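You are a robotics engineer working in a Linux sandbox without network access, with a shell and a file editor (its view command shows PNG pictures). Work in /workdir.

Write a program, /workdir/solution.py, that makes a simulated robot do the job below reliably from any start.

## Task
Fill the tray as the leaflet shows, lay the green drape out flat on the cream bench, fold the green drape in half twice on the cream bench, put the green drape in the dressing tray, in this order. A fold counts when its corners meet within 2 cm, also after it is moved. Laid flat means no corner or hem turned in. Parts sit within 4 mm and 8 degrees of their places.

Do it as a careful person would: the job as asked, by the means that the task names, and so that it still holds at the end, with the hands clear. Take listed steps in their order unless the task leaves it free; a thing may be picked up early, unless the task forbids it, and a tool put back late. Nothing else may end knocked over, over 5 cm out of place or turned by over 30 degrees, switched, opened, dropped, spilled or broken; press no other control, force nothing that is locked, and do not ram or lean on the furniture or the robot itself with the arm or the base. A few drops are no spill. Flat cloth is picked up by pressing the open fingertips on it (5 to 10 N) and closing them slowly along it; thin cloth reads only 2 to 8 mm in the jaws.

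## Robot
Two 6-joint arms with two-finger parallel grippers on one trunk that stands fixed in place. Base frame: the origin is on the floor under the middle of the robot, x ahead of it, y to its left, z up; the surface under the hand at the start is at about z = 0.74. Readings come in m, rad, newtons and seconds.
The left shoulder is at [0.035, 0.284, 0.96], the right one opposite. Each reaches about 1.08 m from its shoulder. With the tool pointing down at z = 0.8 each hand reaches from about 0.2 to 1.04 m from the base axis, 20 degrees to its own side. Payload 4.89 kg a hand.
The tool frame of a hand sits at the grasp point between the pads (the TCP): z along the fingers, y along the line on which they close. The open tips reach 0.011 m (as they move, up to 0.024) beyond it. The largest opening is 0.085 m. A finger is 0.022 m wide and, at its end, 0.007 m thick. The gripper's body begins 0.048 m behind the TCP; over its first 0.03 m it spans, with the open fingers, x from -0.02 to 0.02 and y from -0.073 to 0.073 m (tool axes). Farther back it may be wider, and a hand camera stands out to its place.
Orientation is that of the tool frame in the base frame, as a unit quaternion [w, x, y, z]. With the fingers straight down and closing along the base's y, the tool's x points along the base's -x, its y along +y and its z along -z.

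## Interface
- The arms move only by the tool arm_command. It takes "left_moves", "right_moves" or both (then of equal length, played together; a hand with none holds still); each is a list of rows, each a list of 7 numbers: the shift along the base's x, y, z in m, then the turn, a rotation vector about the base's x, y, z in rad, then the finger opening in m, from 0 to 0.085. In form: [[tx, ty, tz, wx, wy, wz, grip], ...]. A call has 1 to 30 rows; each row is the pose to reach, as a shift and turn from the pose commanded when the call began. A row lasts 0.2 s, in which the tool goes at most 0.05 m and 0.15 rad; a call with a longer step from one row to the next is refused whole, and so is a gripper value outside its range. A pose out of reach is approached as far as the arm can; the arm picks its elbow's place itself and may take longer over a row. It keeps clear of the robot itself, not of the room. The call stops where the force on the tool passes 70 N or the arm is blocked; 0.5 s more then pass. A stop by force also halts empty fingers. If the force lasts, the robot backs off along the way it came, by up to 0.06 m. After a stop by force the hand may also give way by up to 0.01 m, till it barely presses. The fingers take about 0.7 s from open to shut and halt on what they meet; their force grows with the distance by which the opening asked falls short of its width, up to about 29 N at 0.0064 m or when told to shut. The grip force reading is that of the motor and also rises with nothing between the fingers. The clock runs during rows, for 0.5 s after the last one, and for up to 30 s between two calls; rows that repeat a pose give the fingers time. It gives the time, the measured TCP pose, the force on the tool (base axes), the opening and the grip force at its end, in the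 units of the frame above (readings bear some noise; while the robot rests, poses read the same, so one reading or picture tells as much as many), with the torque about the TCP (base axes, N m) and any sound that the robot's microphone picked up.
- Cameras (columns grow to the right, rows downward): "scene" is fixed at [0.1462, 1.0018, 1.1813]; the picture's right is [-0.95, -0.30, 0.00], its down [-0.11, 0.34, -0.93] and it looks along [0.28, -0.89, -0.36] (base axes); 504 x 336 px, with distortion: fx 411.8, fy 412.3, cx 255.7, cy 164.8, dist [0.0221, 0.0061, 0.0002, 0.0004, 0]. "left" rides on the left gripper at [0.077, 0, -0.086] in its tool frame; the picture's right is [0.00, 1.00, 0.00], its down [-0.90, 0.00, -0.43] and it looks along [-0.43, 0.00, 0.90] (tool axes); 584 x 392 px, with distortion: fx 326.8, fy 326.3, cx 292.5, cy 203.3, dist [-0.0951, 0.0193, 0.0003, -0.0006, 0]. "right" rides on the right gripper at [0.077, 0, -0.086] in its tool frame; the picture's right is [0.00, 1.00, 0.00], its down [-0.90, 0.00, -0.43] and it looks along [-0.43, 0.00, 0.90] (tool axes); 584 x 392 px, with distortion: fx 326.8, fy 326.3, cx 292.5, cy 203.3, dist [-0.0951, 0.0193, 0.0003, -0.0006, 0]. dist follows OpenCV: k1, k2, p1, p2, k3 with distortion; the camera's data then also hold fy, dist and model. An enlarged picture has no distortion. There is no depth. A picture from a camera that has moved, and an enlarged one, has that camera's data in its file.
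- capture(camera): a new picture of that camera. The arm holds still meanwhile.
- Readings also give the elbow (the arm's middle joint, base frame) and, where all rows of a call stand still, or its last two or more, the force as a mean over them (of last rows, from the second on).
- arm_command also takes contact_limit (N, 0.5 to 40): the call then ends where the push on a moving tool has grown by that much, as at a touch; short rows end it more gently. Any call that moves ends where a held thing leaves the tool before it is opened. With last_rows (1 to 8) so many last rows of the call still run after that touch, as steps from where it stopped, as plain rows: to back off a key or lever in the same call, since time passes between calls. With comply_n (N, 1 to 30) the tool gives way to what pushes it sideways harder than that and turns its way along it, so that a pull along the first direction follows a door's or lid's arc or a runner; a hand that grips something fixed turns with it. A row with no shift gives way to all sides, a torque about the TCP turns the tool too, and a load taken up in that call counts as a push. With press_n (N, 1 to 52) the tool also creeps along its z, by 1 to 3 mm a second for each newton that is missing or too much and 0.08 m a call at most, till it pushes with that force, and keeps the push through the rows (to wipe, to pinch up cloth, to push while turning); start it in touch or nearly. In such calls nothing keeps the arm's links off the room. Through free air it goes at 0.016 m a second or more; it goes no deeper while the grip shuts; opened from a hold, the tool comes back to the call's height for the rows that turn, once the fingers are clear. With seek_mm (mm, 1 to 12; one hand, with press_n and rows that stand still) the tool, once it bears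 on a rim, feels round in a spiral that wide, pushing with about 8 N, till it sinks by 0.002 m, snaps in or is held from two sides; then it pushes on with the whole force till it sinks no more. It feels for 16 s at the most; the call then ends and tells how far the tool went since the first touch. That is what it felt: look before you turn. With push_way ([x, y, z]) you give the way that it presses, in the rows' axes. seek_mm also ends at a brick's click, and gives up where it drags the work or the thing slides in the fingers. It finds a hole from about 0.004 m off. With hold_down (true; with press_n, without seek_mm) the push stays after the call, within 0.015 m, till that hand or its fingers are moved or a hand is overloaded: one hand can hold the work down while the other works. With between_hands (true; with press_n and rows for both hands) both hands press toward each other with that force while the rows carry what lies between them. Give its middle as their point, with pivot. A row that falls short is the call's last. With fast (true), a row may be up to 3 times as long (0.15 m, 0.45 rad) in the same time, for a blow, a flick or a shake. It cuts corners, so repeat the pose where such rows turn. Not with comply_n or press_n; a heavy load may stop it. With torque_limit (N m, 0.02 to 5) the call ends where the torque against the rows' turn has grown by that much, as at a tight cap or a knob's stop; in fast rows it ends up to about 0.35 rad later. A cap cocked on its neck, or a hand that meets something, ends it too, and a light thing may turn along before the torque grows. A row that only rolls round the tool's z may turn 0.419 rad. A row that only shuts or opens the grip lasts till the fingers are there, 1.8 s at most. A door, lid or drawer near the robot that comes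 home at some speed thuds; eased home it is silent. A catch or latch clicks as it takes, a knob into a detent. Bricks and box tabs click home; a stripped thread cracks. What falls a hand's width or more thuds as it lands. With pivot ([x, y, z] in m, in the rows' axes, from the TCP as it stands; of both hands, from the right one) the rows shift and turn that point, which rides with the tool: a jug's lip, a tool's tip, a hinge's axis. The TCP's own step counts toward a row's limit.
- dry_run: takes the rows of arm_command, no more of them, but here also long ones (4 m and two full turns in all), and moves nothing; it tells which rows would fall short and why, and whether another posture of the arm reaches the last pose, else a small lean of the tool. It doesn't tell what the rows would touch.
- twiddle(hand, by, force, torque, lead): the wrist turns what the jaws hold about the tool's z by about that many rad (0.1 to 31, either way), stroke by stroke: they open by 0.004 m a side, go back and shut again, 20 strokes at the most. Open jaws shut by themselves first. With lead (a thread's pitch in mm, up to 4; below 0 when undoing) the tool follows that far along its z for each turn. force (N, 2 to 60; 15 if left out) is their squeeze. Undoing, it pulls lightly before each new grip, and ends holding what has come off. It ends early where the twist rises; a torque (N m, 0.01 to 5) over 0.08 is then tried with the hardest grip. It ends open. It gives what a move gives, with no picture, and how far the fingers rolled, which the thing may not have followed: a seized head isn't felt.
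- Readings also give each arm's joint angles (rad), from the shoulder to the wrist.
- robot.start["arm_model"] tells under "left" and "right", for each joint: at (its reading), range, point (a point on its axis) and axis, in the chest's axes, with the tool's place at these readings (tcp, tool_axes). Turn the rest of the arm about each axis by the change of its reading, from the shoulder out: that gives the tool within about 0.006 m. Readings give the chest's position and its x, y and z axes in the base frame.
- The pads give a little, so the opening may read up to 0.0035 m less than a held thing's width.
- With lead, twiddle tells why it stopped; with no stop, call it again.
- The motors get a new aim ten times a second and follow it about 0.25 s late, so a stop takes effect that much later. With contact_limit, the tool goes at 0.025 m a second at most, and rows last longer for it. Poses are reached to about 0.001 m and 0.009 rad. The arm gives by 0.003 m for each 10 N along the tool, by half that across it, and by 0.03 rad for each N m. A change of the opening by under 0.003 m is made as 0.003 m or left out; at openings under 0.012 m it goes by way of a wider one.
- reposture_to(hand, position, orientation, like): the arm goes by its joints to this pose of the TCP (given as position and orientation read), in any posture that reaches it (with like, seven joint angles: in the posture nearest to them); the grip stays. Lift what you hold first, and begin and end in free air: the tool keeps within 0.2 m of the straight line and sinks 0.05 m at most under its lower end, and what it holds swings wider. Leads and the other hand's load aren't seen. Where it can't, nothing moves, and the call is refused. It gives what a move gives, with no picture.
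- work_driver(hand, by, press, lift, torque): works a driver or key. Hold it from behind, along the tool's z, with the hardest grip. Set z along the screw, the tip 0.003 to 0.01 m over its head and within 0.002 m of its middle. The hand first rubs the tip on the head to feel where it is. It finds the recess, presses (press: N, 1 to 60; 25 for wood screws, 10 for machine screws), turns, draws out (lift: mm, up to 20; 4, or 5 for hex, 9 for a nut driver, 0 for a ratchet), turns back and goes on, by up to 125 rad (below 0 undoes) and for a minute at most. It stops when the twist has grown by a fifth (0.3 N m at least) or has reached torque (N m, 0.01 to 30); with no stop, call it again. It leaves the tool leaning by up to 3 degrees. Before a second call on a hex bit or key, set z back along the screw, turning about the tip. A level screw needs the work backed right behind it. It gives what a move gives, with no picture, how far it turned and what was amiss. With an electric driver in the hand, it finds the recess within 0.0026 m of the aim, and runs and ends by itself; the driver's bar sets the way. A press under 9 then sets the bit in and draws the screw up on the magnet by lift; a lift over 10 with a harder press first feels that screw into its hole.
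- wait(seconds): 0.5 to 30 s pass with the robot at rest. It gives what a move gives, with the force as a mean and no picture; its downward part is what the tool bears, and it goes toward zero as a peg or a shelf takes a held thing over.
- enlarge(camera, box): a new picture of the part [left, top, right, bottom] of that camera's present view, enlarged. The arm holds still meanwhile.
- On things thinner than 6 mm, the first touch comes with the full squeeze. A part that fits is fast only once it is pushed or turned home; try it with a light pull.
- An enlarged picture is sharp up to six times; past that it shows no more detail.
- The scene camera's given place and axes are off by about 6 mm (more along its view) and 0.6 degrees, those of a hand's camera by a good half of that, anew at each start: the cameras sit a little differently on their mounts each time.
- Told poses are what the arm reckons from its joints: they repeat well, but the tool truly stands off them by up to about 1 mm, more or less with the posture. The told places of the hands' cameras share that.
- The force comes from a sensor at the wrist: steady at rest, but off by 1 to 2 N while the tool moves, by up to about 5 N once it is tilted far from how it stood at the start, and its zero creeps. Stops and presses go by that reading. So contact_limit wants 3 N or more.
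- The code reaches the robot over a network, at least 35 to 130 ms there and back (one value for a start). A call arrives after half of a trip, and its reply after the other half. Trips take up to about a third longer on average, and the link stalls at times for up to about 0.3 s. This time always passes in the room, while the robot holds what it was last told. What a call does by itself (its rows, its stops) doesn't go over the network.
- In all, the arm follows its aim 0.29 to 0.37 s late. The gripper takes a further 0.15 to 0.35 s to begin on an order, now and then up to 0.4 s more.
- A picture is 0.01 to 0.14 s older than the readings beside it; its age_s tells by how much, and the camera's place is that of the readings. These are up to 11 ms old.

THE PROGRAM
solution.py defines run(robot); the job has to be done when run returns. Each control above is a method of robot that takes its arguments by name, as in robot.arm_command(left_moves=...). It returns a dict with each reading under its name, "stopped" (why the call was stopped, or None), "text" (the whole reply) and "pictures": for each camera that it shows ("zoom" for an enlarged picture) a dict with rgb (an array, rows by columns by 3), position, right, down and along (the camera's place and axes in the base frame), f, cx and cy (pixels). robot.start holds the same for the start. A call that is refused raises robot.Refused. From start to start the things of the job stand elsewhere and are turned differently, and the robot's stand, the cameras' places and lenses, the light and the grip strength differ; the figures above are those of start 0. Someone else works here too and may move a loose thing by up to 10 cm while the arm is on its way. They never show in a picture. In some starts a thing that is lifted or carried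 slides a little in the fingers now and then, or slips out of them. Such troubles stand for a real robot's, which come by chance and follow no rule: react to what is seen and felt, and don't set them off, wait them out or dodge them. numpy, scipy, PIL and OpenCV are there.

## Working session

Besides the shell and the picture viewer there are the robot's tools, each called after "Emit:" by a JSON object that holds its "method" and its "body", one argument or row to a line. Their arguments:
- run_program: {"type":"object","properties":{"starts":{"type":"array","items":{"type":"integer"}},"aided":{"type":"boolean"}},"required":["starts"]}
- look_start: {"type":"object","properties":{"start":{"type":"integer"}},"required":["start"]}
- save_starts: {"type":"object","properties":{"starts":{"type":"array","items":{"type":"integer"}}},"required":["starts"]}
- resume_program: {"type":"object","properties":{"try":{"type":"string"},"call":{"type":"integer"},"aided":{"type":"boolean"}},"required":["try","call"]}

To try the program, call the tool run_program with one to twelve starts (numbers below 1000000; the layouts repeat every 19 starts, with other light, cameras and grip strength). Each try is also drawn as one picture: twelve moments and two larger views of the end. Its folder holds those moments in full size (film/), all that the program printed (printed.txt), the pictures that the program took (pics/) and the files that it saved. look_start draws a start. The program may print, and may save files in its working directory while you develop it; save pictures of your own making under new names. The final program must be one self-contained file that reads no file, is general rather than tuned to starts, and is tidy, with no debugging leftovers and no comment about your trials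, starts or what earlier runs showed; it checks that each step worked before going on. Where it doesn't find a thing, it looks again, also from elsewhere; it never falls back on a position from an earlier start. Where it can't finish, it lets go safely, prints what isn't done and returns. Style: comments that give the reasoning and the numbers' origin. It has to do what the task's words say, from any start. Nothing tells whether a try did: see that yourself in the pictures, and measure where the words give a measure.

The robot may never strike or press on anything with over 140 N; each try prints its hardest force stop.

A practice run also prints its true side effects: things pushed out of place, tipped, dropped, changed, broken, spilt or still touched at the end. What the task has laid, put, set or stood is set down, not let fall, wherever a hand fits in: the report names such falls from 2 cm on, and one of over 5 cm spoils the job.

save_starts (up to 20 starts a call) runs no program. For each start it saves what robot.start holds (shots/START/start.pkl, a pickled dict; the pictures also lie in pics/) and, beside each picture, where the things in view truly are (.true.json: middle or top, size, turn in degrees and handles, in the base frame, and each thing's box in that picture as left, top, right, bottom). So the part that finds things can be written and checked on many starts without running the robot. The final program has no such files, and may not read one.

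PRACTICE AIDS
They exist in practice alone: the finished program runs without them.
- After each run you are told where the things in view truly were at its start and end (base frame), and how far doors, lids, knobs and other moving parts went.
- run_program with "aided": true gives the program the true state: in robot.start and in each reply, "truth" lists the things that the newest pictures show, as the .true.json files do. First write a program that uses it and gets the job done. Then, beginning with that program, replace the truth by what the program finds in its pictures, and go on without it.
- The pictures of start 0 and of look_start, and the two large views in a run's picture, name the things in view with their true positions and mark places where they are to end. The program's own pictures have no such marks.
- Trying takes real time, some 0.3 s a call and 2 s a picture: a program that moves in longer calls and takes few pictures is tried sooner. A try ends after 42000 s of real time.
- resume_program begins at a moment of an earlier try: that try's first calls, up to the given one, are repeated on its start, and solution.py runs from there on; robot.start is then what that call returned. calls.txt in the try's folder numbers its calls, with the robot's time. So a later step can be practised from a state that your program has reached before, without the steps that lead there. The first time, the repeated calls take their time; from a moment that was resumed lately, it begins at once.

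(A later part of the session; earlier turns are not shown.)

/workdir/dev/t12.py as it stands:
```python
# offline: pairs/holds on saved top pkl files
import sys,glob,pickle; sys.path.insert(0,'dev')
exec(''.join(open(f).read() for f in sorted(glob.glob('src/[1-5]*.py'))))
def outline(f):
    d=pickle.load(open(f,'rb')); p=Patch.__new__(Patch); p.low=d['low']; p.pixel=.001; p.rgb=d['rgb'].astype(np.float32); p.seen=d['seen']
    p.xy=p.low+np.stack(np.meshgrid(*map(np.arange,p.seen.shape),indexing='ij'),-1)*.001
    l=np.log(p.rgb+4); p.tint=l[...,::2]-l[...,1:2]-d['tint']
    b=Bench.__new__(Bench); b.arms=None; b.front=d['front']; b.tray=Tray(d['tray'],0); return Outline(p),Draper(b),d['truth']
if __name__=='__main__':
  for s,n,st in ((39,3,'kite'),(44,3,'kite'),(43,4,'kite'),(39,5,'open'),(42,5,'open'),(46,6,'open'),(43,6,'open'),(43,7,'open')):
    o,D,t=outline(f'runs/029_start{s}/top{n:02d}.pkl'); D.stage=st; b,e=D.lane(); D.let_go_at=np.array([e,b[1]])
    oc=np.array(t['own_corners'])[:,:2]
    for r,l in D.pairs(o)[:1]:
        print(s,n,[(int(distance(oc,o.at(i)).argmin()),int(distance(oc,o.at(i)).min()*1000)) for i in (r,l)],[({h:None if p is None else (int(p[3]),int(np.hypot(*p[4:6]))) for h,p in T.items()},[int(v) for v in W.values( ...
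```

```bash
cd /workdir; cat src/50_drape.py
```

```text
# ---------------------------------------------------------------- handling the drape

HOLDS_CLOTH = 0.0012        # one layer reads about 0.0025 in the jaws, none reads 0
ROUNDS = 100
# Openings that mean a sound grip. Less is a layer short; more is a ridge jammed crosswise.
ONE_LAYER, TWO_LAYERS, FOUR_LAYERS = (0.0017, 0.014), (0.0034, 0.01), (0.0036, 0.016)


class Draper:
    """Spreads, folds and packs the drape.

    The cloth keeps a crease where it is bent right back, and it slides badly. So it is always
    lifted clear and then drawn on, trailing on the side on which it leaves the fingers."""

    def __init__(self, bench):
        self.bench, self.arms = bench, bench.arms
        self.misses = 0         # pinches that failed since the last good one
        self.stage = 'heap'     # then 'kite', then 'open'
        self.areas = []         # how open it has come in each round since the last kite
        self.press = {}         # how the fingertips are being pressed on the cloth
        self.let_go_at = None   # where the right hand last left a corner

    # -- looking

    def outline(self, picture):
        front, y = self.bench.front, self.bench.tray.middle[1]
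        # The bench ends 0.835 left of the tray's middle; the scrubs beyond it are greenish too.
        z = BENCH + {'halved': 0.004, 'quartered': 0.006, 'packed': 0.01}.get(self.stage, 0.002)
        return Outline(Patch(picture, (front - 0.08, y - 0.25), (front + 0.7, y + 0.87), z, 0.001))

    def view(self):
        """The drape's whole outline, seen from above by the nearer hand."""
        self.arms.rise(HANDS, HOVER)
        hand, other, y = ('right', 'left', 0.06) if self.stage == 'packed' else ('left', 'right', 0.4)
        self.bench.park(other)
        eye = self.bench.eyes[hand]
        place = np.array([self.bench.front + 0.05, self.bench.tray.middle[1] + y])
        if self.stage == 'packed':
            place[0] += 0.1
        for shift in ((0, 0), (0.05, 0), (-0.06, 0), (0.1, -0.2), (0.1, 0.15)):
            picture = eye.look_from(place + shift, 1.3)
            if not eye.bench_tint.any():
                eye.learn_cast(picture)
            try:
                outline = self.outline(picture)
            except Snag:
                continue
            if outline.whole:
                return outline
            place[1] = (outline.points[:, 1].min() + outline.points[:, 1].max()) / 2
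        raise Snag('the drape is not to be seen whole')

    def learn_left_camera(self):
        """Seen from one point at several yaws, the drape must come out at the same place."""
        eye, middle, sightings = self.bench.eyes['left'], self.view().middle, []
        for yaw in (45, -30, -105):
            picture = eye.look_from(middle - [0.05, 0], 1.26, yaw, pitch=-20)
            outline = self.outline(picture)
            if outline.whole:
                sightings.append((picture, [0], outline.middle[None]))
        if len(sightings) < 2 or np.ptp([s[2] for s in sightings], axis=0).max() > 0.025:
            raise Snag('the views of the drape disagree')
        eye.learn_mount(sightings, np.zeros((1, 2)), CLOTH)

    def still_there(self, hand, outline, xy):
        """Whether the hand, hovering over that place, sees the border where it was."""
        patch = self.bench.eyes[hand].look().around(xy, 0.08, CLOTH, 0.001)
        green = is_green(patch).astype(np.uint8)
        from_border = sum(cv2.distanceTransform(m, cv2.DIST_L2, 3) for m in (green, 1 - green))
        where = patch.index(outline.points[distance(outline.points, outline.at(outline.nearest(xy))) < 0.03])
        seen = patch.seen[where]
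        return seen.sum() < 5 or np.median(from_border[where][seen]) * patch.pixel < 0.016

    # -- taking hold

    def level_ground(self, xy):
        """Whether a fingertip there stands on the bench, or on the tray's free floor."""
        tray = self.bench.tray
        inside = tray.gap(xy) < -0.02 and xy[1] > tray.middle[1] + 0.02
        return xy[0] > self.bench.front + 0.002 and (tray.gap(xy) > 0.013 or inside)

    def pinch_pose(self, hand, xy, yaw, pitch=0):
        """Fingertips on the cloth at xy, or None if out of reach.

        Both tips must bear, so the hand may only pitch; past 35 degrees its camera would touch."""
        tips = xy + np.outer([-0.03, 0, 0.03], toward(yaw + 90))
        if not all(map(self.level_ground, tips)):
            return None
        for p in sorted(range(-35, 36), key=lambda p: abs(p - pitch)):
            target = by_tips(pose(xy, BENCH, yaw, p * toward(yaw)))
            if p * np.sign(pitch) >= abs(pitch) and reachable(hand, changed(target, rise=0.05), 0.004):
                return target
        return None

    def approach(self, targets, opening):
        return {hand: [changed(p, rise=0.11, grip=opening), changed(p, rise=0.05, grip=opening),
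                       changed(p, rise=0.01, grip=opening)] for hand, p in targets.items()}

    def possible(self, targets, *hang):
        """Whether the hands can pinch there and then, if its figures are given, hang the cloth."""
        if any(p is None for p in targets.values()):
            return False
        paths = self.approach(targets, 0.05)
        if hang:
            for hand, path in self.hang_paths(targets, *hang).items():
                paths[hand] += [tips_at(hand, p) for p in path]
        return self.arms.can(paths)

    def touch_down(self, outline, targets, opening, force=8):
        """Set the open fingertips on the cloth, both bearing."""
        paths = self.approach(targets, opening)
        self.arms.move({hand: path[:2] for hand, path in paths.items()})
        if not all(self.still_there(hand, outline, fingertips(p)[:2]) for hand, p in targets.items()):
            raise Snag('the drape has moved')
        free = {hand: self.arms.load(hand) for hand in targets}
        self.arms.move({hand: path[2:] for hand, path in paths.items()}, step=0.02, contact_limit=12)
        self.press = {'press_n': force, 'push_way': [0, 0, -1]}
        self.level(free, opening)

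    def level(self, free, opening):
        """Press, and roll each hand till its wrist feels both fingertips bear."""
        roll = dict.fromkeys(free, 0)
        for rows in (5, 2, 2, 2, 2, 2):
            self.arms.move({hand: [self.arms.aim[hand]] * rows for hand in free}, **self.press)
            rolled, bearing = {}, True
            for hand in free:
                p, (force, torque) = self.arms.aim[hand], self.arms.load(hand) - free[hand]
                torque -= np.cross(attitude(p).apply([0, 0, TIP]), force * [1, 1, 0])
                lever = torque[:2] @ toward(p[YAW]) / max(force[2], 1)
                if force[2] < 4:
                    bearing = False
                elif abs(lever) > 0.2 * opening:
                    side = np.sign(lever)       # the finger that bears; halve the step on overshoot
                    size = abs(roll[hand]) or 1
                    roll[hand] = side * size * (0.5 if side * roll[hand] < 0 else 1)
                    tip = [0, side * (opening / 2 + 0.003), TIP]
                    rolled[hand] = [changed(tilted_about(p, roll[hand] * toward(p[YAW] + 90), tip),
                                            rise=0.0005)]
            if rolled:
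                self.arms.move(rolled)
            elif bearing:
                return

    def check_grip(self, hands, readings):
        self.arms.grip(hands, 0)
        if all(readings[0] <= self.arms.width(hand) < readings[1] for hand in hands):
            self.misses, self.stage = 0, 'heap'     # which it will be, should it slip on the way
            return
        self.misses += 1
        self.arms.move({hand: [changed(self.arms.aim[hand], rise=0.004)] for hand in hands})
        self.release(hands)
        raise Snag('the pinch did not take the cloth')

    def pinch(self, outline, targets, opening=0.046):
        """Press the open fingertips on the cloth and close them slowly along it."""
        # How a ridge buckles depends on the opening, so it is varied after a miss.
        self.touch_down(outline, targets, opening + (0, 0.004, -0.004)[self.misses % 3])
        self.arms.grip(targets, 0, rows=12, **self.press)
        self.check_grip(targets, ONE_LAYER)

    def pinch_double(self, outline, targets):
        """In one stroke the under layer stays low and drops out. So a short one arches both first."""
        aim = self.arms.aim
        self.touch_down(outline, targets, 0.038, force=10)
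        self.arms.grip(HANDS, 0.016, rows=6, **self.press)
        self.arms.move({h: [changed(aim[h], rise=0.007), changed(aim[h], rise=0.007, grip=0.049)]
                        for h in HANDS})
        self.arms.move({h: [aim[h]] * 5 for h in HANDS}, **self.press)
        self.arms.grip(HANDS, 0, rows=12, **self.press)
        self.check_grip(HANDS, TWO_LAYERS)
        # Lifted slowly, the fingers have time to follow the ridge as its foot narrows.
        for rise, step in ((0.009, 0.0015), (0.015, 0.004)):
            self.arms.move({h: [changed(aim[h], rise=rise)] for h in HANDS}, step, HOLDS_CLOTH)

    def release(self, hands, opening=0.05):
        self.arms.grip(hands, opening, rows=3)
        self.arms.move({hand: [changed(self.arms.aim[hand], rise=0.07)] for hand in hands})

    # -- laying down

    def carry(self, paths, step=0.03):
        """Move the fingertips, with the cloth in them, through these poses."""
        self.arms.move({h: [tips_at(h, p) for p in paths[h]] for h in paths}, step, HOLDS_CLOTH)

    def hang_paths(self, grasps, right_xy, drop, slack=0, twists=None):
        """The fingertips' way up, till they stand side by side with the right ones at right_xy.

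        Each wrist turns with the line between the hands, or by its own twist."""
        start = {hand: at_tips(grasps[hand]) for hand in HANDS}
        line = start['left'][:2] - start['right'][:2]
        span, turn = np.linalg.norm(line) - slack, 90 - heading(line)
        twists = twists or dict.fromkeys(HANDS, turn)
        first, last = start['right'][:2] + line / 2, np.add(right_xy, [0, span / 2])
        low, high = BENCH + min(drop + 0.04, 0.24), BENCH + drop + 0.04
        paths = {hand: [] for hand in HANDS}
        for t in np.linspace(0, 1, 2 + int(abs(turn) / 25)):
            for hand, side in zip(HANDS, (0.5, -0.5)):
                xy = first + (last - first) * t + side * span * turned(unit(line), turn * t)
                paths[hand].append(pose(xy, low + (high - low) * min(1, 1.5 * t),
                                        start[hand][YAW] + twists[hand] * t,
                                        turned(start[hand][TILT], twists[hand] * t)))
        return paths

    def hang(self, *figures):
        """Lift the cloth clear with both hands. Gives the fingertip poses."""
        paths = self.hang_paths(self.arms.aim, *figures)
        self.carry(paths, step=0.035)
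        return {hand: path[-1] for hand, path in paths.items()}

    def pull_taut(self, hung):
        """The left hand draws away till it feels the pull, or a whole hem's length is reached."""
        left, most = self.arms.aim['left'], SIDE - 0.035 - hung['left'][1] + hung['right'][1]
        if most > 0:
            self.arms.go('left', changed(left, left[:2] + [0, most]), step=0.005, contact_limit=3,
                         hold=HOLDS_CLOTH)
            hung['left'][1] += self.arms.aim['left'][1] - left[1] - 0.005

    def follow(self, hung, profile):
        """Both hands go through these (x, shift along y, z) side by side."""
        self.carry({hand: [changed(p, (x + p[0] - hung['right'][0], p[1] + y), z) for x, y, z in profile]
                    for hand, p in hung.items()})

    def draw_on(self, hung, end, height, aside=0):
        """Draw the hanging cloth up over the bench's front edge, which smooths it, and let go."""
        front = self.bench.front
        self.follow(hung, [(front - 0.025, 0, BENCH + 0.06), (front + 0.04, 0, BENCH + 0.04),
                           (end - 0.03, aside, BENCH + 0.03), (end, aside, BENCH + height)])
        self.release(HANDS)

    def lane(self):
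        """Where the right hand starts and ends a full length: beside the tray, within its reach."""
        front, y = self.bench.front, self.bench.tray.middle[1] + 0.265
        roomy = reachable('right', pose((front + 0.41, y + 0.03), BENCH + 0.06, tilt=(20, 11)))
        return np.array([front - 0.025, y + 0.03 * roomy]), front + 0.39 + 0.02 * roomy

    # -- spreading

    def lay_kite(self, outline):
        """Hung by one corner, the drape falls into a kite with the opposite corner at its tip."""
        corners = [c.index for c in ranked(outline, outline.corners())]
        for i in corners[self.misses // 2:] + list(range(0, len(outline.points), 25)):
            inward = heading(outline.inward(i))
            # It will trail toward -122 degrees; the wrist must have room to turn with it.
            turn = (-122 - inward + 210) % 360 - 210
            for yaw in (inward, wrapped(inward + 180)):
                target = self.pinch_pose('left', outline.at(i) + 0.033 * outline.inward(i), yaw)
                if -150 < min(yaw, yaw + turn) <= max(yaw, yaw + turn) < 125 \
                        and self.possible({'left': target}):
                    self.pinch(outline, {'left': target}, opening=0.044)
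                    return self.trail(yaw + turn)
        raise Snag('the drape cannot be taken anywhere')

    def trail(self, yaw):
        """Lay what hangs from the left hand along the bench, its tip toward the tray.

        The hand comes down at a flat angle at first, or the tip would roll under."""
        start = at_tips(self.arms.aim['left'])
        foot = np.array([self.bench.front + 0.06, self.bench.tray.middle[1] + 0.185])
        hang = pose(foot, BENCH + 0.54, yaw)
        self.carry({'left': [changed(start, z=max(start[2], BENCH + 0.25)), hang]}, step=0.04)
        short = max(0, self.clearance(foot) - 0.04)
        self.carry({'left': [pose(foot + along * toward(58), BENCH + z, yaw) for along, z in (
            (0, 0.54 - short), (0.26, 0.45 - short), (0.37, 0.37 - short),
            (0.69 - short, 0.06), (0.72 - short, 0.012))]}, step=0.035)
        self.release(['left'])
        self.stage, self.areas = 'kite', []

    def clearance(self, foot):
        """How high over that place the hanging cloth ends, from how much bench shows under it."""
        back, height, most = 0.38, 0.3, 0.63
        picture = self.bench.eyes['right'].look_from(foot + [0.03, -back], BENCH + height, 90, pitch=25)
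        patch = Patch(picture, foot - [0.2, 0.1], foot + [0.2, most], BENCH, 0.003)
        green = cv2.morphologyEx(is_green(patch).astype(np.uint8), cv2.MORPH_OPEN, np.ones((3, 3)))
        beyond = (patch.xy[green > 0, 1] - foot[1]).min(initial=most)
        return height * beyond / (beyond + back)

    def holds(self, outline, right, left):
        """Ways to pinch the border at two of its points: the poses, and each wrist's later turn.

        The cloth buckles best along its weave, so the fingers close along a hem or square to it
        where they can, and only else across the corner."""
        def hold(hand, i, inset, ends, yaw, pitch=0, inward=None):
            """`ends` is the heading of the way into the cloth once it is laid; `yaw`, the hand's then."""
            way = outline.inward(i, 20 if inset > 0.02 else 12)
            turn = (ends - heading(way if inward is None else inward) + 90) % 360 - 90
            return self.pinch_pose(hand, outline.at(i) + inset * way, yaw - turn, pitch), turn

        if self.stage == 'kite':
            # The hands stand close, so their wrists lean apart. The hem at the tip shows the weave.
            weave = outline.inward(right + 22)
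            ways = [(hold('right', right - 18, 0.017, 180, 90, pitch, weave),
                     hold('left', left, 0.036, 180, 90, -pitch, weave)) for pitch in (12, 22)]
            ways += [(hold('right', right, 0.033, 135, 135, pitch), hold('left', left, 0.03, 180, -45, pitch))
                     for pitch in (12, 24, 34)]
        else:
            rights = [hold('right', right + 16, 0.014, 180, 0), hold('right', right, 0.033, 135, 135),
                      hold('right', right, 0.033, 135, -45)]
            lefts = [hold('left', left - 16, 0.014, 180, 0), hold('left', left, 0.033, 225, 45)]
            ways = [(r, l) for r in rights for l in lefts]
        first = (0, 0, 2, 3)[self.misses % 4]       # two misses speak against that way
        for (right, right_turn), (left, left_turn) in ways[first:] + ways[:first]:
            yield {'right': right, 'left': left}, {'right': right_turn, 'left': left_turn}

    def pairs(self, outline):
        """Pairs of border points, for the right and the left hand, by which to hang the drape."""
        corners = outline.corners()

        def corner_near(i):
            close = [c.index for c in corners if distance(c.xy, outline.at(i)) < 0.045]
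            return min(close, key=lambda k: distance(outline.at(k), outline.at(i)), default=i)

        def along(start, sense, span):
            steps = start + sense * np.arange(len(outline.points))
            return steps[np.argmax(distance(outline.at(steps), outline.at(start)) > span)]

        if self.stage == 'kite':
            tip = corner_near(int(np.argmin(outline.points @ toward(58))))
            return [(tip, along(tip, 1, span)) for span in (0.19, 0.16, 0.22)]
        known = corner_near(outline.nearest(self.let_go_at + 0.033 * toward(-45)))
        side = [c.index for c in corners if is_square(c) and 0.22 < distance(c.xy, outline.at(known)) < 0.42
                and -40 < heading(outline.at(known) - c.xy) < 50]
        side.sort(key=lambda i: (known - i) % len(outline.points))
        return [(i, known) for i in side + [corner_near(int(np.argmin(outline.points @ toward(45))))]
                if distance(outline.at(i), outline.at(known)) > 0.22]

    def lay_by_two(self, outline):
        """Hang the drape from both hands and lay it out. False if there is no such hold.

        The hem under the right hand then hangs free and comes to lie on the right, so that the
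        next round can take both of its corners."""
        drop, aside = (0.46, 0.05) if self.stage == 'kite' else (SIDE, 0)
        begin, end = self.lane()
        for right, left in self.pairs(outline):
            for targets, twists in self.holds(outline, right, left):
                figures = begin + [0, aside], drop, 0.025, twists
                if self.possible(targets, *figures):
                    self.pinch(outline, targets)
                    hung = self.hang(*figures)
                    self.pull_taut(hung)
                    hung['left'][0] += 0.003
                    self.draw_on(hung, end, 0.011, -aside)
                    self.stage, self.let_go_at = 'open', np.array([end, begin[1]])
                    return True
        return False

    def spread(self, outline):
        """One round toward a flat drape."""
        # Corners that leave it doubled, and no more open, three times over were no true ones.
        if not self.misses:
            self.areas.append(outline.area / SIDE ** 2)
        stuck = len(self.areas) > 3 and max(self.areas[-3:]) < min(self.areas[-4] + 0.05, 0.85)
        stuck |= len(self.areas) > 1 and self.areas[-1] < 0.4       # two corners are caught up
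        if self.stage not in ('kite', 'open') or stuck or self.misses > 3 or not self.lay_by_two(outline):
            self.stage = 'heap'
            self.lay_kite(outline)

    def put_down(self):
        """After a mishap: lay whatever is still held on the bench, and open the hands."""
        holding = [h for h in HANDS if self.arms.aim[h][GRIP] < 0.001 < self.arms.width(h)]
        if not holding:
            return
        for hand in set(HANDS) - set(holding):
            self.arms.grip([hand], 0.05)
            self.bench.park(hand)
        if holding == ['left']:
            return self.trail(np.clip(self.arms.aim['left'][YAW], -140, 90))
        x = np.mean([self.arms.aim[h][0] for h in holding]) - self.bench.front
        self.arms.rise(holding, BENCH + 0.5)
        self.arms.move({h: [changed(self.arms.aim[h], self.arms.aim[h][:2] + [ahead - x, 0], BENCH + z)
                            for ahead, z in ((0.08, 0.54), (0.22, 0.42), (0.32, 0.06))] for h in holding})
        self.release(holding)

    # -- folding

    def fold_across(self, outline):
        """Lifted by its middle line, the drape hangs in two equal halves."""
        right, left = outline.middle_line(0, 1, 2, 3)
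        across = unit(left - right)
        targets = {'left': self.pinch_pose('left', left - 0.017 * across, heading(across) - 180),
                   'right': self.pinch_pose('right', right + 0.017 * across, heading(across))}
        figures = self.lane()[0], SIDE / 2
        if not self.possible(targets, *figures):
            return self.spread(outline)
        self.pinch(outline, targets)
        self.draw_on(self.hang(*figures), self.bench.front + 0.215, 0.011)
        self.stage = 'halved'

    def fold_along(self, outline):
        """The same with the short middle line; the hands lean apart to fit one behind the other."""
        near, far = outline.middle_line(0, 3, 1, 2)
        along, figures = unit(far - near), (self.lane()[0], SIDE / 2)
        near = near + 0.0015 * turned(along, 90)    # the right half ends outside in the bend
        for pitch in (12, 20, 28):
            targets = {'left': self.pinch_pose('left', far - 0.016 * along, heading(along), -pitch),
                       'right': self.pinch_pose('right', near + 0.016 * along, heading(along), pitch)}
            if self.possible(targets, *figures):
                self.pinch_double(outline, targets)
                self.draw_on(self.hang(*figures), self.bench.front + 0.22, 0.014)
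                self.stage = 'quartered'
                return
        self.spread(outline)

    def scoop(self, outline):
        """Take the folded drape by its far edge.

        A pinch on top would leave the lowest of four layers behind. So one finger presses on
        the packet, hard enough to hold all four, while the other turns the edge up against it."""
        _, far_right, far_left, _ = outline.box()
        across, opening, depth, thickness = unit(far_left - far_right), 0.05, 0.033, 0.005
        outward = turned(across, -90)
        ends = {'left': (far_left - 0.032 * across, heading(across) - 180),
                'right': (far_right + 0.022 * across, heading(across))}

        def roll(width):
            """The outer finger slides on the bench up to the edge, and rises 6 mm as it pushes it."""
            lower = thickness - 0.006 * np.clip((depth - 0.001 - width) / 0.009, 0, 1)
            return np.degrees(np.arcsin(lower / (max(width, 0.016) + 0.007)))

        self.touch_down(outline, {
            hand: by_tips(pose(xy + (opening / 2 - depth) * outward, BENCH + 0.004, yaw,
                               -roll(opening) * outward))
            for hand, (xy, yaw) in ends.items()}, opening, force=14)
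        paths = {}
        for hand, side in zip(HANDS, (-1, 1)):
            start, paths[hand] = self.arms.aim[hand], []
            for width in [*np.linspace(opening, 0, 14)[1:], 0]:
                p = changed(start, start[:2] - outward * (opening - max(width, 0.006)) / 2, grip=width)
                paths[hand].append(tilted_about(p, (roll(opening) - roll(width)) * outward,
                                                [0, side * (width / 2 + 0.003), TIP]))
        self.arms.move(paths, **self.press)
        self.check_grip(HANDS, FOUR_LAYERS)

    def pack(self, outline):
        self.scoop(outline)
        span = distance(*[at_tips(self.arms.aim[hand])[:2] for hand in HANDS])
        rim, y = self.bench.tray.at(DRAPE_PLACE) - [TRAY_HALF[0], 0]
        hung = self.hang((rim - 0.02, y - span / 2), SIDE / 2)
        # The hands swing round the tray's front rim, against which the packet leans.
        arc = [(rim, TRAY_TOP) + 0.14 * toward(angle) for angle in (110, 80, 55, 35, 15)]
        arc += [(rim + 0.175, TRAY_TOP + 0.013), (rim + 0.205, TRAY_FLOOR + 0.014)]
        self.follow(hung, [(x, 0, z) for x, z in arc])
        self.release(HANDS, 0.06)
        self.stage = 'packed'

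    # -- the whole

    def work(self):
        """Look, judge the last step by the outline, and go on; or else spread the drape anew."""
        for _ in range(ROUNDS):
            try:
                self.put_down()
                outline = self.view()
                if self.misses > 2 and self.stage in ('halved', 'quartered'):
                    self.stage = 'heap'
                if self.stage == 'packed' and outline.is_box((0.18, 0.215), (0.18, 0.225), 0.016):
                    return
                elif self.stage == 'quartered' and outline.is_box((0.183, 0.208), (0.183, 0.211), 0.011):
                    self.pack(outline)
                elif self.stage == 'halved' and outline.is_box((0.183, 0.204), (0.372, 0.41), 0.013):
                    self.fold_along(outline)
                elif (outline.is_box((0.378, 0.41), (0.366, 0.41), 0.0115) and self.misses < 3
                      and -0.007 < outline.shear() < 0.0045):
                    self.fold_across(outline)
                else:
                    self.spread(outline)
            except Snag as snag:
                print('Trying again:', snag)
        raise GiveUp
```

```bash
cd /workdir; cat dev/x_tent.py; echo ------; cat dev/probe.py; echo ------; cat dev/track.py; echo -----; cat dev/batchA.py; echo ----; cat dev/build.sh dev/xs.sh; echo ----; cat dev/x_steps.py
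```

```text
def _snap(d,tag):
    S=_TR.setdefault('snap',[]); a=d.arms; ims=[]
    ims.append(cv2.resize(a.robot.enlarge(camera='right',box=[292-120,150,292+120,310])['pictures']['zoom']['rgb'][:,:,::-1],(360,240),interpolation=cv2.INTER_AREA)[::-1,::-1])
    txt='%s %s'%(tag,[mm(a.width(h)) for h in HANDS]); log('STEP',txt,'tips',[round(1000*(at_tips(a.aim[h])[2]-BENCH),1) for h in HANDS],_cs(d))
    im=np.vstack(ims).astype(float); im=np.clip(im*110/max(np.percentile(im[...,1],50),1),0,255).astype(np.uint8).copy(); cv2.putText(im,txt,(3,14),0,.42,(0,0,255)); S.append(im)
    T=S+[S[0]*0]*(-len(S)%5); cv2.imwrite('steps.png',np.vstack([np.hstack(T[i:i+5]) for i in range(0,len(T),5)]))
def _cs(d):
    for h in HANDS:
        _TR['last']=[]; d.bench.eyes[h].look()
        if _dr(): break
    else: return None
    c=np.array(_dr()['own_corners'])
    if 'order' not in _TR:
        o=np.argsort(-c[:,1]); _TR['order']=sorted(o[:2],key=lambda i:-c[i,2])+sorted(o[2:],key=lambda i:-c[i,2])
    return dict(zip(('T1','B1','T2','B2'),np.round((c[_TR['order']]-[0,0,BENCH])*1000).astype(int).tolist())),'D',int(1000*max(distance(p,q) for p in c for q in c))
def _run(robot):
    bench = Bench(robot)
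    bench.tray=Tray(np.array([0.7252,-0.2243]),-0.71); bench.front=front=0.449
    bench.eyes['left'].mount=np.r_[np.radians([-0.12,-0.17,-0.03]),np.array([2.0,-1.3,-0.3])/1000]
    d = Draper(bench); d.stage='halved'; a=d.arms; aim=a.aim; d.still_there=lambda *k:True
    log('STEP',P); outline=d.view(); log('STEP start',_cs(d))
    near, far = outline.middle_line(0, 3, 1, 2); along=unit(far-near)
    near=near+P.get('aim',0)*turned(along,90); far=far+P.get('aim2',0)*turned(along,90); log('STEP mid',mm(near),mm(far))
    T={'left':d.pinch_pose('left',far-P.get('il',.016)*along,heading(along),-12),'right':d.pinch_pose('right',near+P.get('ir',.016)*along,heading(along),12)}
    H=HANDS
    for st in P['steps'].split():
        k,v=st[0],[float(x)/1000 for x in st[1:].rstrip('!').split(',') if x]
        if k in 'LRB': H={'L':['left'],'R':['right'],'B':HANDS}[k]
        if k=='w': a.move({h:q[:2]+[changed(q[1],rise=-.02)] for h,q in d.approach(T,v[0]).items()})
        if k=='d':
            if H==['right']: d.approach=lambda t,o,f=d.approach:{h:[changed(q[1],rise=-.02),changed(q[1],rise=-.02),q[2]] for h,q in f(t,o).items()}
            d.touch_down(outline,{h:T[h] for h in H},v[0],v[1]*1000)
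        if k=='g': a.go('right',changed(T['right'],rise=v[1],grip=v[0]),step=.01)
        if k=='c': a.grip(H,v[0],rows=int(v[1]*1000),**d.press)
        if k=='s': a.grip(H,0)
        if k=='u': a.move({h:[changed(aim[h],rise=v[0])] for h in H},step=v[1])
        if k=='a':
            s=_TR.setdefault('s0',aim['left'].copy()); z=v[0]; a.go('left',changed(s,s[:2]-along*(.18-np.sqrt(.18**2-z*z))*v[1]*1000,rise=z),step=.006)
        if k=='e': a.move({h:[changed(aim[h],T[h][:2],T[h][2]+v[0])] for h in HANDS},step=v[1])
        if k=='o': a.grip(H,v[0],rows=int(v[1]*1000))
        if k=='p': d.press['press_n']=v[0]*1000; a.move({h:[aim[h]]*int(v[1]*1000) for h in H},**d.press)
        if k=='h': hung=d.hang(d.lane()[0],SIDE/2)
        if k=='l':
            lead=v[0] if v else 0; end=front+.21
            d.carry({h:[changed(p,(x+lead*(h=='left'),p[1]),BENCH+z+lead*up*(h=='left')) for x,z,up in ((front-.025,.2,1),(front-.025,.06,1),(front+.04,.04,.5),(end-.03,.03,0),(end,.014,0))] for h,p in hung.items()}); d.release(HANDS)
        if k=='v': d.stage='quartered'; d.view()
        if st.endswith('!'): _snap(d,st[:-1])
        elif k in 'hl': log('STEP',k,[mm(a.width(h)) for h in HANDS],_cs(d))
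------


# ================= dev probe (not part of the final program)
import time as _time
_T0=_time.time(); _TR={}
def _truth(name): return [t for t in _TR.get('last',[]) if name in t['name']]
def _safe(f,*a,**k):
    try: f(*a,**k)
    except Exception as e: log('probe error',repr(e))
def _wrap(cls,name,after=None,before=None):
    f=getattr(cls,name)
    def g(self,*a,**k):
        if before: _safe(before,self,*a,**k)
        r=f(self,*a,**k)
        if after: _safe(after,self,r,*a,**k)
        return r
    setattr(cls,name,g)
class _Spy:
    def __init__(s,r): s._r=r; s.n=0; s.start=r.start; s.Refused=r.Refused; _TR['last']=r.start.get('truth',[]); _TR['spy']=s; s.t=0
    def __getattr__(s,k):
        f=getattr(s._r,k)
        def g(**a):
            o=f(**a); s.n+=1; s.t=o.get('time',s.t)
            if k=='capture' and 'truth' in o: _TR['last']=o['truth']
            if k=='arm_command' and o['stopped'] and 'as much as' not in o['stopped']: log('STOP',o['stopped'][:110],o['left_grip_width'],o['right_grip_width'])
            if k=='arm_command' and 'out of reach' in o['text']: log('SHORT',[l[:230] for l in o['text'].split('\n') if 'out of reach' in l])
            if k=='arm_command' and 'press_n' in a: _TR.setdefault('press',[]).append([(h[0],round(o[h+'_ft_force'][2],1),round(o[h+'_position'][2]*1000-740,1),round(o[h+'_grip_width']*1000,1)) for h in HANDS if h+'_moves' in a])
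            if k=='dry_run' and 'short' in o['text']: log('dry',o['text'][:130])
            return o
        return g
def log(*a):
    with open('log.txt','a') as f: _print('[%d %.0fs]'%(_TR['spy'].n,_TR['spy'].t),*a,file=f)
_print=print
def print(*a): log('>>',*a)
_run=run
def run(robot):
    try: _run(_Spy(robot))
    except Exception as e:
        import traceback; log(traceback.format_exc()); _print('CRASH',repr(e)[:100])
    finally: log('END t',_TR['spy'].t,'real',int(_time.time()-_T0))
mm=lambda v:np.round(np.array(v,float)*1000,1).tolist()
def _near(name,xy):
    T=_truth(name.split()[1 if 'pot' in name else 0]); return min(T,key=lambda t:distance(t['centre'][:2],xy)) if T else None
def _a(s,r): log('tray',s.tray.middle.round(4),round(s.tray.yaw,2),'front',round(s.front,3),'mount',np.degrees(s.eyes['right'].mount[:3]).round(2),mm(s.eyes['right'].mount[3:]))
_wrap(Bench,'get_bearings',_a)
def _a(s,r,part,xy):
    p=np.array(s.arms.state['right_position']); t=_near(part.name,p[:2]); log('picked',part.name,'err',t and mm(p[:2]-t['centre'][:2]),s.arms.width('right'),'yaw',s.arms.aim['right'][3].round())
_wrap(Filler,'pick',_a)
_wrap(Filler,'lower',lambda s,r,part,xy,g:log('lowered',mm(r),'off',mm(s.arms.state['right_position'][:2]-xy),'vs tray',mm(xy-s.bench.tray.at(part.hole))))
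def _a(s,r,pic,part,hole):
    t=_near(part.name,hole); log('seated',r,t and (mm(t['centre'][:2]-hole),t['centre'][2],t['tilt']))
_wrap(Filler,'seated',_a)
def _dr():
    t=_truth('green drape'); return t[0] if t else None
def _pairs(c):
    c=np.array(c); D=sorted(distance(c[i],c[j]) for i in range(4) for j in range(i)); return [int(d*1000) for d in D]
def _a(s,o):
    d=_dr(); _TR['n']=_TR.get('n',0)+1; f=s.bench.front; y=s.bench.tray.middle[1]
    im=o.patch.rgb[:,:,::-1].astype(np.uint8).copy()
    if s.stage in ('kite','open'):
        for pr in s.pairs(o)[:1]:
            for i,col in zip(pr,((0,255,255),(255,255,0))): cv2.circle(im,tuple(int(v) for v in o.patch.index(o.at(i))[::-1]),9,col,2)
    import pickle; pickle.dump(dict(rgb=o.patch.rgb.astype(np.uint8),seen=o.patch.seen,low=o.patch.low,tint=s.bench.eyes['left'].bench_tint,front=f,tray=s.bench.tray.middle,truth=d),open('top%02d.pkl'%_TR['n'],'wb'))
    im=cv2.resize(im[30:600,(0 if o.middle[1]<y+.2 else 390):][::-1,::-1][:,-730:],None,fx=.5,fy=.5,interpolation=cv2.INTER_AREA)
    y0=y-.25+(0 if o.middle[1]<y+.2 else .39)+.73
    if d:
        for k,c in enumerate(d['own_corners']):
            q=(int((y0-c[1])*500),int((f+.52-c[0])*500)); cv2.circle(im,q,1,(0,0,255),-1); cv2.putText(im,str(k),(q[0]+3,q[1]-3),0,0.4,(0,0,255))
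    cv2.imwrite('top%02d_%d.png'%(_TR['n'],_TR['spy'].n),im)
    log('VIEW',_TR['n'],s.stage,'area %.2f'%(o.area/SIDE**2),'sides',[int(v*1000) for v in o.sides()],'flaw',int(o.flaw()*1000),'shear',round(o.shear()*1000,1),d and ('open',d['lies_open'],'dist',_pairs(d['own_corners'])))
_wrap(Draper,'view',_a)
_wrap(Draper,'learn_left_camera',lambda s,r:log('left mount',np.degrees(s.bench.eyes['left'].mount[:3]).round(2),mm(s.bench.eyes['left'].mount[3:])))
def _b(s,hands,least):
    log('pinch',s.stage,{h:(mm(s.arms.width(h)),int(s.arms.aim[h][YAW]),s.arms.aim[h][TILT].round().tolist()) for h in hands}); log('   press',_TR.pop('press',None))
_wrap(Draper,'check_grip',None,_b)
def _b(s,hung,*a):
    if not _TR.get('aided') or hung['left'][2]>1.05: return
    [s.bench.eyes[h].look() for h in HANDS]; d=_dr(); log('hung',[mm(s.arms.width(h)) for h in HANDS],'span',mm(hung['left'][1]-hung['right'][1]),d and d['own_corners'])
_wrap(Draper,'draw_on',None,_b)
_wrap(Bench,'__init__',lambda s,r,robot:_TR.update(aided='truth' in robot.start))

_wrap(Draper,'clearance',lambda s,r,f:log('clearance',mm(r),_dr() and mm(min(c[2] for c in _dr()['own_corners'])-BENCH)))
def _a(s,r,t,*a):
    if not r: log('  not possible',{h:(None if q is None else q[:6].round(2).tolist()) for h,q in t.items()})
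_wrap(Draper,'possible',_a)

------


# ---- dev: follow the true corners through folds and packing; take close-ups
import pickle as _pk
def _corners(s,tag):
    if not _TR.get('aided'): return
    for h in HANDS:
        _TR['last']=[]; s.bench.eyes[h].look()
        if _dr(): break
    else:
        s.arms.robot.capture(camera='scene')
    d=_dr(); log('TRACK',tag,d and d['own_corners'],[mm(s.arms.width(h)) for h in HANDS],[at_tips(s.arms.aim[h])[:3].round(4).tolist() for h in HANDS])
def _mode(name):
    f=getattr(Draper,name)
    def g(s,*a,**k):
        _TR['mode']=name
        try: return f(s,*a,**k)
        finally: _TR['mode']=None
    setattr(Draper,name,g)
for _n in ('fold_across','fold_along','pack'): _mode(_n)
_on=lambda:_TR.get('mode')
_wrap(Draper,'level',lambda s,r,*a:_on() and _corners(s,_on()+' down'))
_wrap(Draper,'check_grip',None,lambda s,*a:_on() and _corners(s,_on()+' shut'))
_wrap(Draper,'hang',lambda s,r,*a:_on() and _corners(s,_on()+' hung'))
_wrap(Draper,'release',None,lambda s,*a:_on() and _corners(s,_on()+' laid'))
def _closeups(s,o):
    if s.stage not in ('quartered','packed') or o.area>.3*SIDE**2 or globals().get('P',{}).get('noclose'): return
    eye=s.bench.eyes['right']; s.bench.park('left'); box=o.box(); out=[]; c=box[0]; z=BENCH+.008
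    def zoom(pic,xy,half):
        u=pic.pixels(xy,z); k=half*pic.shot['f']/np.linalg.norm(np.append(xy,z)-pic.shot['position'])
        b=[max(0,int(u[0]-1.5*k)),max(0,int(u[1]-k)),min(584,int(u[0]+1.5*k)),min(392,int(u[1]+k))]
        return s.arms.robot.enlarge(camera='right',box=b)['pictures']['zoom']
    for name,xy,h,yaw,pitch in (('top',box.mean(0)-[.01,0],.29,0,-22),('diag',c-.09*toward(55),.15,55,10),('low',c-.15*toward(55),.16,55,3)):
        try: pic=eye.look_from(xy,BENCH+h,yaw,pitch)
        except Snag as e: log('closeup',e); continue
        out.append((name,pic.shot,zoom(pic,c+.015,.045)))
    _pk.dump(dict(stage=s.stage,views=out,truth=_dr(),mount=eye.mount,tint=eye.bench_tint,box=box,tray=s.bench.tray.middle,front=s.bench.front),open('close%02d.pkl'%_TR['n'],'wb'))
_wrap(Draper,'view',_closeups)
-----


ROUNDS=28
def _a(s,o):
    if s.stage=='packed': s.stage='heap'
_wrap(Draper,'view',_a)
----
#!/bin/bash
# build.sh [extra dev files]: solution.py = src/*.py + extras
cd /workdir; cat src/*.py "$@" > solution.py; python3 -c "import ast;ast.parse(open('solution.py').read())"
#!/bin/bash
cd /workdir; (cat src/*.py; echo "P=$1"; cat dev/probe.py ${2:-dev/x_steps.py}) > solution.py; python3 -c "import ast;ast.parse(open('solution.py').read())"
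----


def _snap(d,tag):
    S=_TR.setdefault('snap',[]); a=d.arms; ims=[]
    for h in ('right','left'):
        cx=int(a.robot.start['pictures'][h]['cx']) if 'pictures' in a.robot.start and h in a.robot.start['pictures'] else 292
        if h=='right' or P.get('both'): ims.append(cv2.resize(a.robot.enlarge(camera=h,box=[cx-90,175,cx+90,295])['pictures']['zoom']['rgb'][:,:,::-1],(360,240),interpolation=cv2.INTER_AREA)[::-1,::-1])
    d.bench.eyes['right'].look(); c=np.array(_dr()['own_corners'])
    if 'order' not in _TR:
        o=np.argsort(-c[:,1]); _TR['order']=sorted(o[:2],key=lambda i:-c[i,2])+sorted(o[2:],key=lambda i:c[i,2]); _TR['c0']=c[_TR['order']]
        y=at_tips(a.aim['right'])[1]; log('STEP aim-T %.1f aim-B %.1f'%(1000*(y-_TR['c0'][[0,3],1].mean()),1000*(y-_TR['c0'][[1,2],1].mean())))
    up=np.round((c[_TR['order']]-_TR['c0'])[:,1]*[-1e3,-1e3,1e3,1e3]).astype(int).tolist()
    txt='%s %s %s'%(tag,[mm(a.width(h)) for h in HANDS],up); log('STEP',txt,'tips',[round(1000*(at_tips(a.aim[h])[2]-BENCH),1) for h in HANDS])
    im=np.vstack(ims).astype(float); im=np.clip(im*110/max(np.percentile(im[...,1],70),1),0,255).astype(np.uint8).copy(); cv2.putText(im,txt,(3,14),0,.42,(0,255,255)); S.append(im)
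    T=S+[S[0]*0]*(-len(S)%5); cv2.imwrite('steps.png',np.vstack([np.hstack(T[i:i+5]) for i in range(0,len(T),5)]))
def _run(robot):
    bench = Bench(robot)
    bench.tray=Tray(np.array([0.7252,-0.2243]),-0.71); bench.front=0.449
    bench.eyes['left'].mount=np.r_[np.radians([-0.12,-0.17,-0.03]),np.array([2.0,-1.3,-0.3])/1000]
    d = Draper(bench); d.stage='halved'; a=d.arms; aim=a.aim; d.still_there=lambda *k:True
    log('STEP',P); outline=d.view()
    near, far = outline.middle_line(0, 3, 1, 2); along=unit(far-near)
    near=near+P['aim']*turned(along,90); far=far+P.get('aim2',0)*turned(along,90)
    T={'left':d.pinch_pose('left',far-P.get('il',.016)*along,heading(along),-12),'right':d.pinch_pose('right',near+P.get('ir',.016)*along,heading(along),12)}
    for st in P['steps'].split():
        k,v=st[0],[float(x)/1000 for x in st[1:].rstrip('!').split(',') if x]
        if k=='d': d.touch_down(outline,T,v[0],v[1]*1000)
        if k=='c': a.grip(HANDS,v[0],rows=int(v[1]*1000),**d.press)
        if k=='s': a.grip(HANDS,0)
        if k=='u': a.move({h:[changed(aim[h],rise=v[0])] for h in HANDS},step=v[1])
        if k=='o': a.grip(HANDS,v[0],rows=int(v[1]*1000))
        if k=='p': d.press['press_n']=v[0]*1000; a.move({h:[aim[h]]*int(v[1]*1000) for h in HANDS},**d.press)
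        if k=='h': _TR['hung']=d.hang(d.lane()[0],SIDE/2)
        if k=='l': d.draw_on(_TR['hung'],bench.front+.22,.014)
        if k in 'hl':
            [bench.eyes[h].look() for h in HANDS if not (h=='right' and _dr())]; c=np.array(_dr()['own_corners'])[_TR['order']]
            log('STEP',k,[mm(a.width(h)) for h in HANDS],np.round((c-c[0])[1:,[2,1] if k=='h' else [0,1]]*1000).astype(int).tolist(),'D',int(1000*max(distance(p,q) for p in c for q in c)))
        elif st.endswith('!'): _snap(d,st[:-1])
```

```bash
cd /workdir; cat dev/t13.py | head -60; ls runs/051_start125 | head -30; ls runs/051_start125/pics | tail -20; grep -n "whole" runs/051_start125/log.txt | head; head -5 runs/051_start125/log.txt; cat runs/051_start125/pics/535_left.json
```

```text
# mock robot: catches Python errors in the cloth moves
exec(open('dev/t12.py').read().split("if __name__")[0])
class Mock(Arms):
    def __init__(s): s.aim={'left':pose((.5,.5),1.05,grip=.08),'right':pose((.5,-.3),1.05,grip=.08)}; s.rows=0; s.maxlean=0
    def width(s,h): return .005
    def load(s,h): return np.zeros((2,3))
    def can(s,paths):
        try: s._rows(paths,.3,.8); return True
        except Snag: return False
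    def move(s,paths,step=.045,hold=None,**o):
        R=s._rows(paths,step); s.rows+=len(R); s.maxlean=max(s.maxlean,np.hypot(R[...,4],R[...,5]).max())
        for i,h in enumerate(paths): s.aim[h]=R[-1,i].copy()
def setup(f,st):
    o,D,t=outline(f); D.stage=st; D.arms=D.bench.arms=Mock(); D.still_there=lambda *a:True; D.clearance=lambda f:.15; b,e=D.lane(); D.let_go_at=np.array([e,b[1]]); return o,D
if __name__=='__main__':
  for s,n,st,fn in ((43,2,'heap','lay_kite'),(44,2,'heap','lay_kite'),(43,4,'kite','lay_by_two'),(43,6,'open','lay_by_two'),(43,7,'open','lay_by_two'),(43,8,'open','fold_across'),(43,11,'open','fold_along'),(43,13,'open','pack')):
    o,D=setup(f'runs/029_start{s}/top{n:02d}.pkl',st); r=getattr(D,fn)(o); print(s,n,fn,r,D.stage,D.arms.rows,int(D.arms.maxlean),{h:a.round(2).tolist() for h,a in D.arms.aim.items()})
calls.txt
film
film.png
log.txt
pics
printed.txt
solution.py
top01.pkl
top01_92.png
top02.pkl
top02_101.png
top03.pkl
top03_120.png
top04.pkl
top04_144.png
top05.pkl
top05_161.png
top06.pkl
top06_190.png
top07.pkl
top07_219.png
top08.pkl
top08_249.png
524_left.json
524_left.png
526_left.json
526_left.png
528_left.json
528_left.png
530_left.json
530_left.png
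532_left.json
532_left.png
535_left.json
535_left.png
537_left.json
537_left.png
540_left.json
540_left.png
542_left.json
542_left.png
544_left.json
544_left.png
43:[274 516s] >> Trying again: the drape is not to be seen whole
44:[285 528s] >> Trying again: the drape is not to be seen whole
45:[296 541s] >> Trying again: the drape is not to be seen whole
46:[307 555s] >> Trying again: the drape is not to be seen whole
47:[318 568s] >> Trying again: the drape is not to be seen whole
48:[329 580s] >> Trying again: the drape is not to be seen whole
49:[340 591s] >> Trying again: the drape is not to be seen whole
50:[351 601s] >> Trying again: the drape is not to be seen whole
51:[362 614s] >> Trying again: the drape is not to be seen whole
52:[373 628s] >> Trying again: the drape is not to be seen whole
[11 18s] tray [ 0.6237 -0.3241] -0.59 front 0.349 mount [ 0.3   0.12 -0.27] [-3.7, -3.0, -4.4]
[19 31s] >> Trying again: the fingers missed the first gallipot
[25 44s] picked first gallipot err [-1.1, -0.3] 0.0491 yaw 30.0
[29 50s] lowered -0.2 off [-0.0, 0.2] vs tray [-0.7, 0.8]
[33 55s] seated True ([0.2, 0.2], 0.764, 0)
{"position": [0.3994, 0.077, 1.2992], "right": [-0.0007, 1.0, -0.0044], "down": [0.9012, 0.0026, 0.4334], "along": [0.4334, -0.0036, -0.9012], "f": 326.8, "cx": 292.5, "cy": 203.3, "fy": 326.3, "dist": [-0.0951, 0.0193, 0.0003, -0.0006, 0], "model": "radial", "age_s": 0.025}
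```

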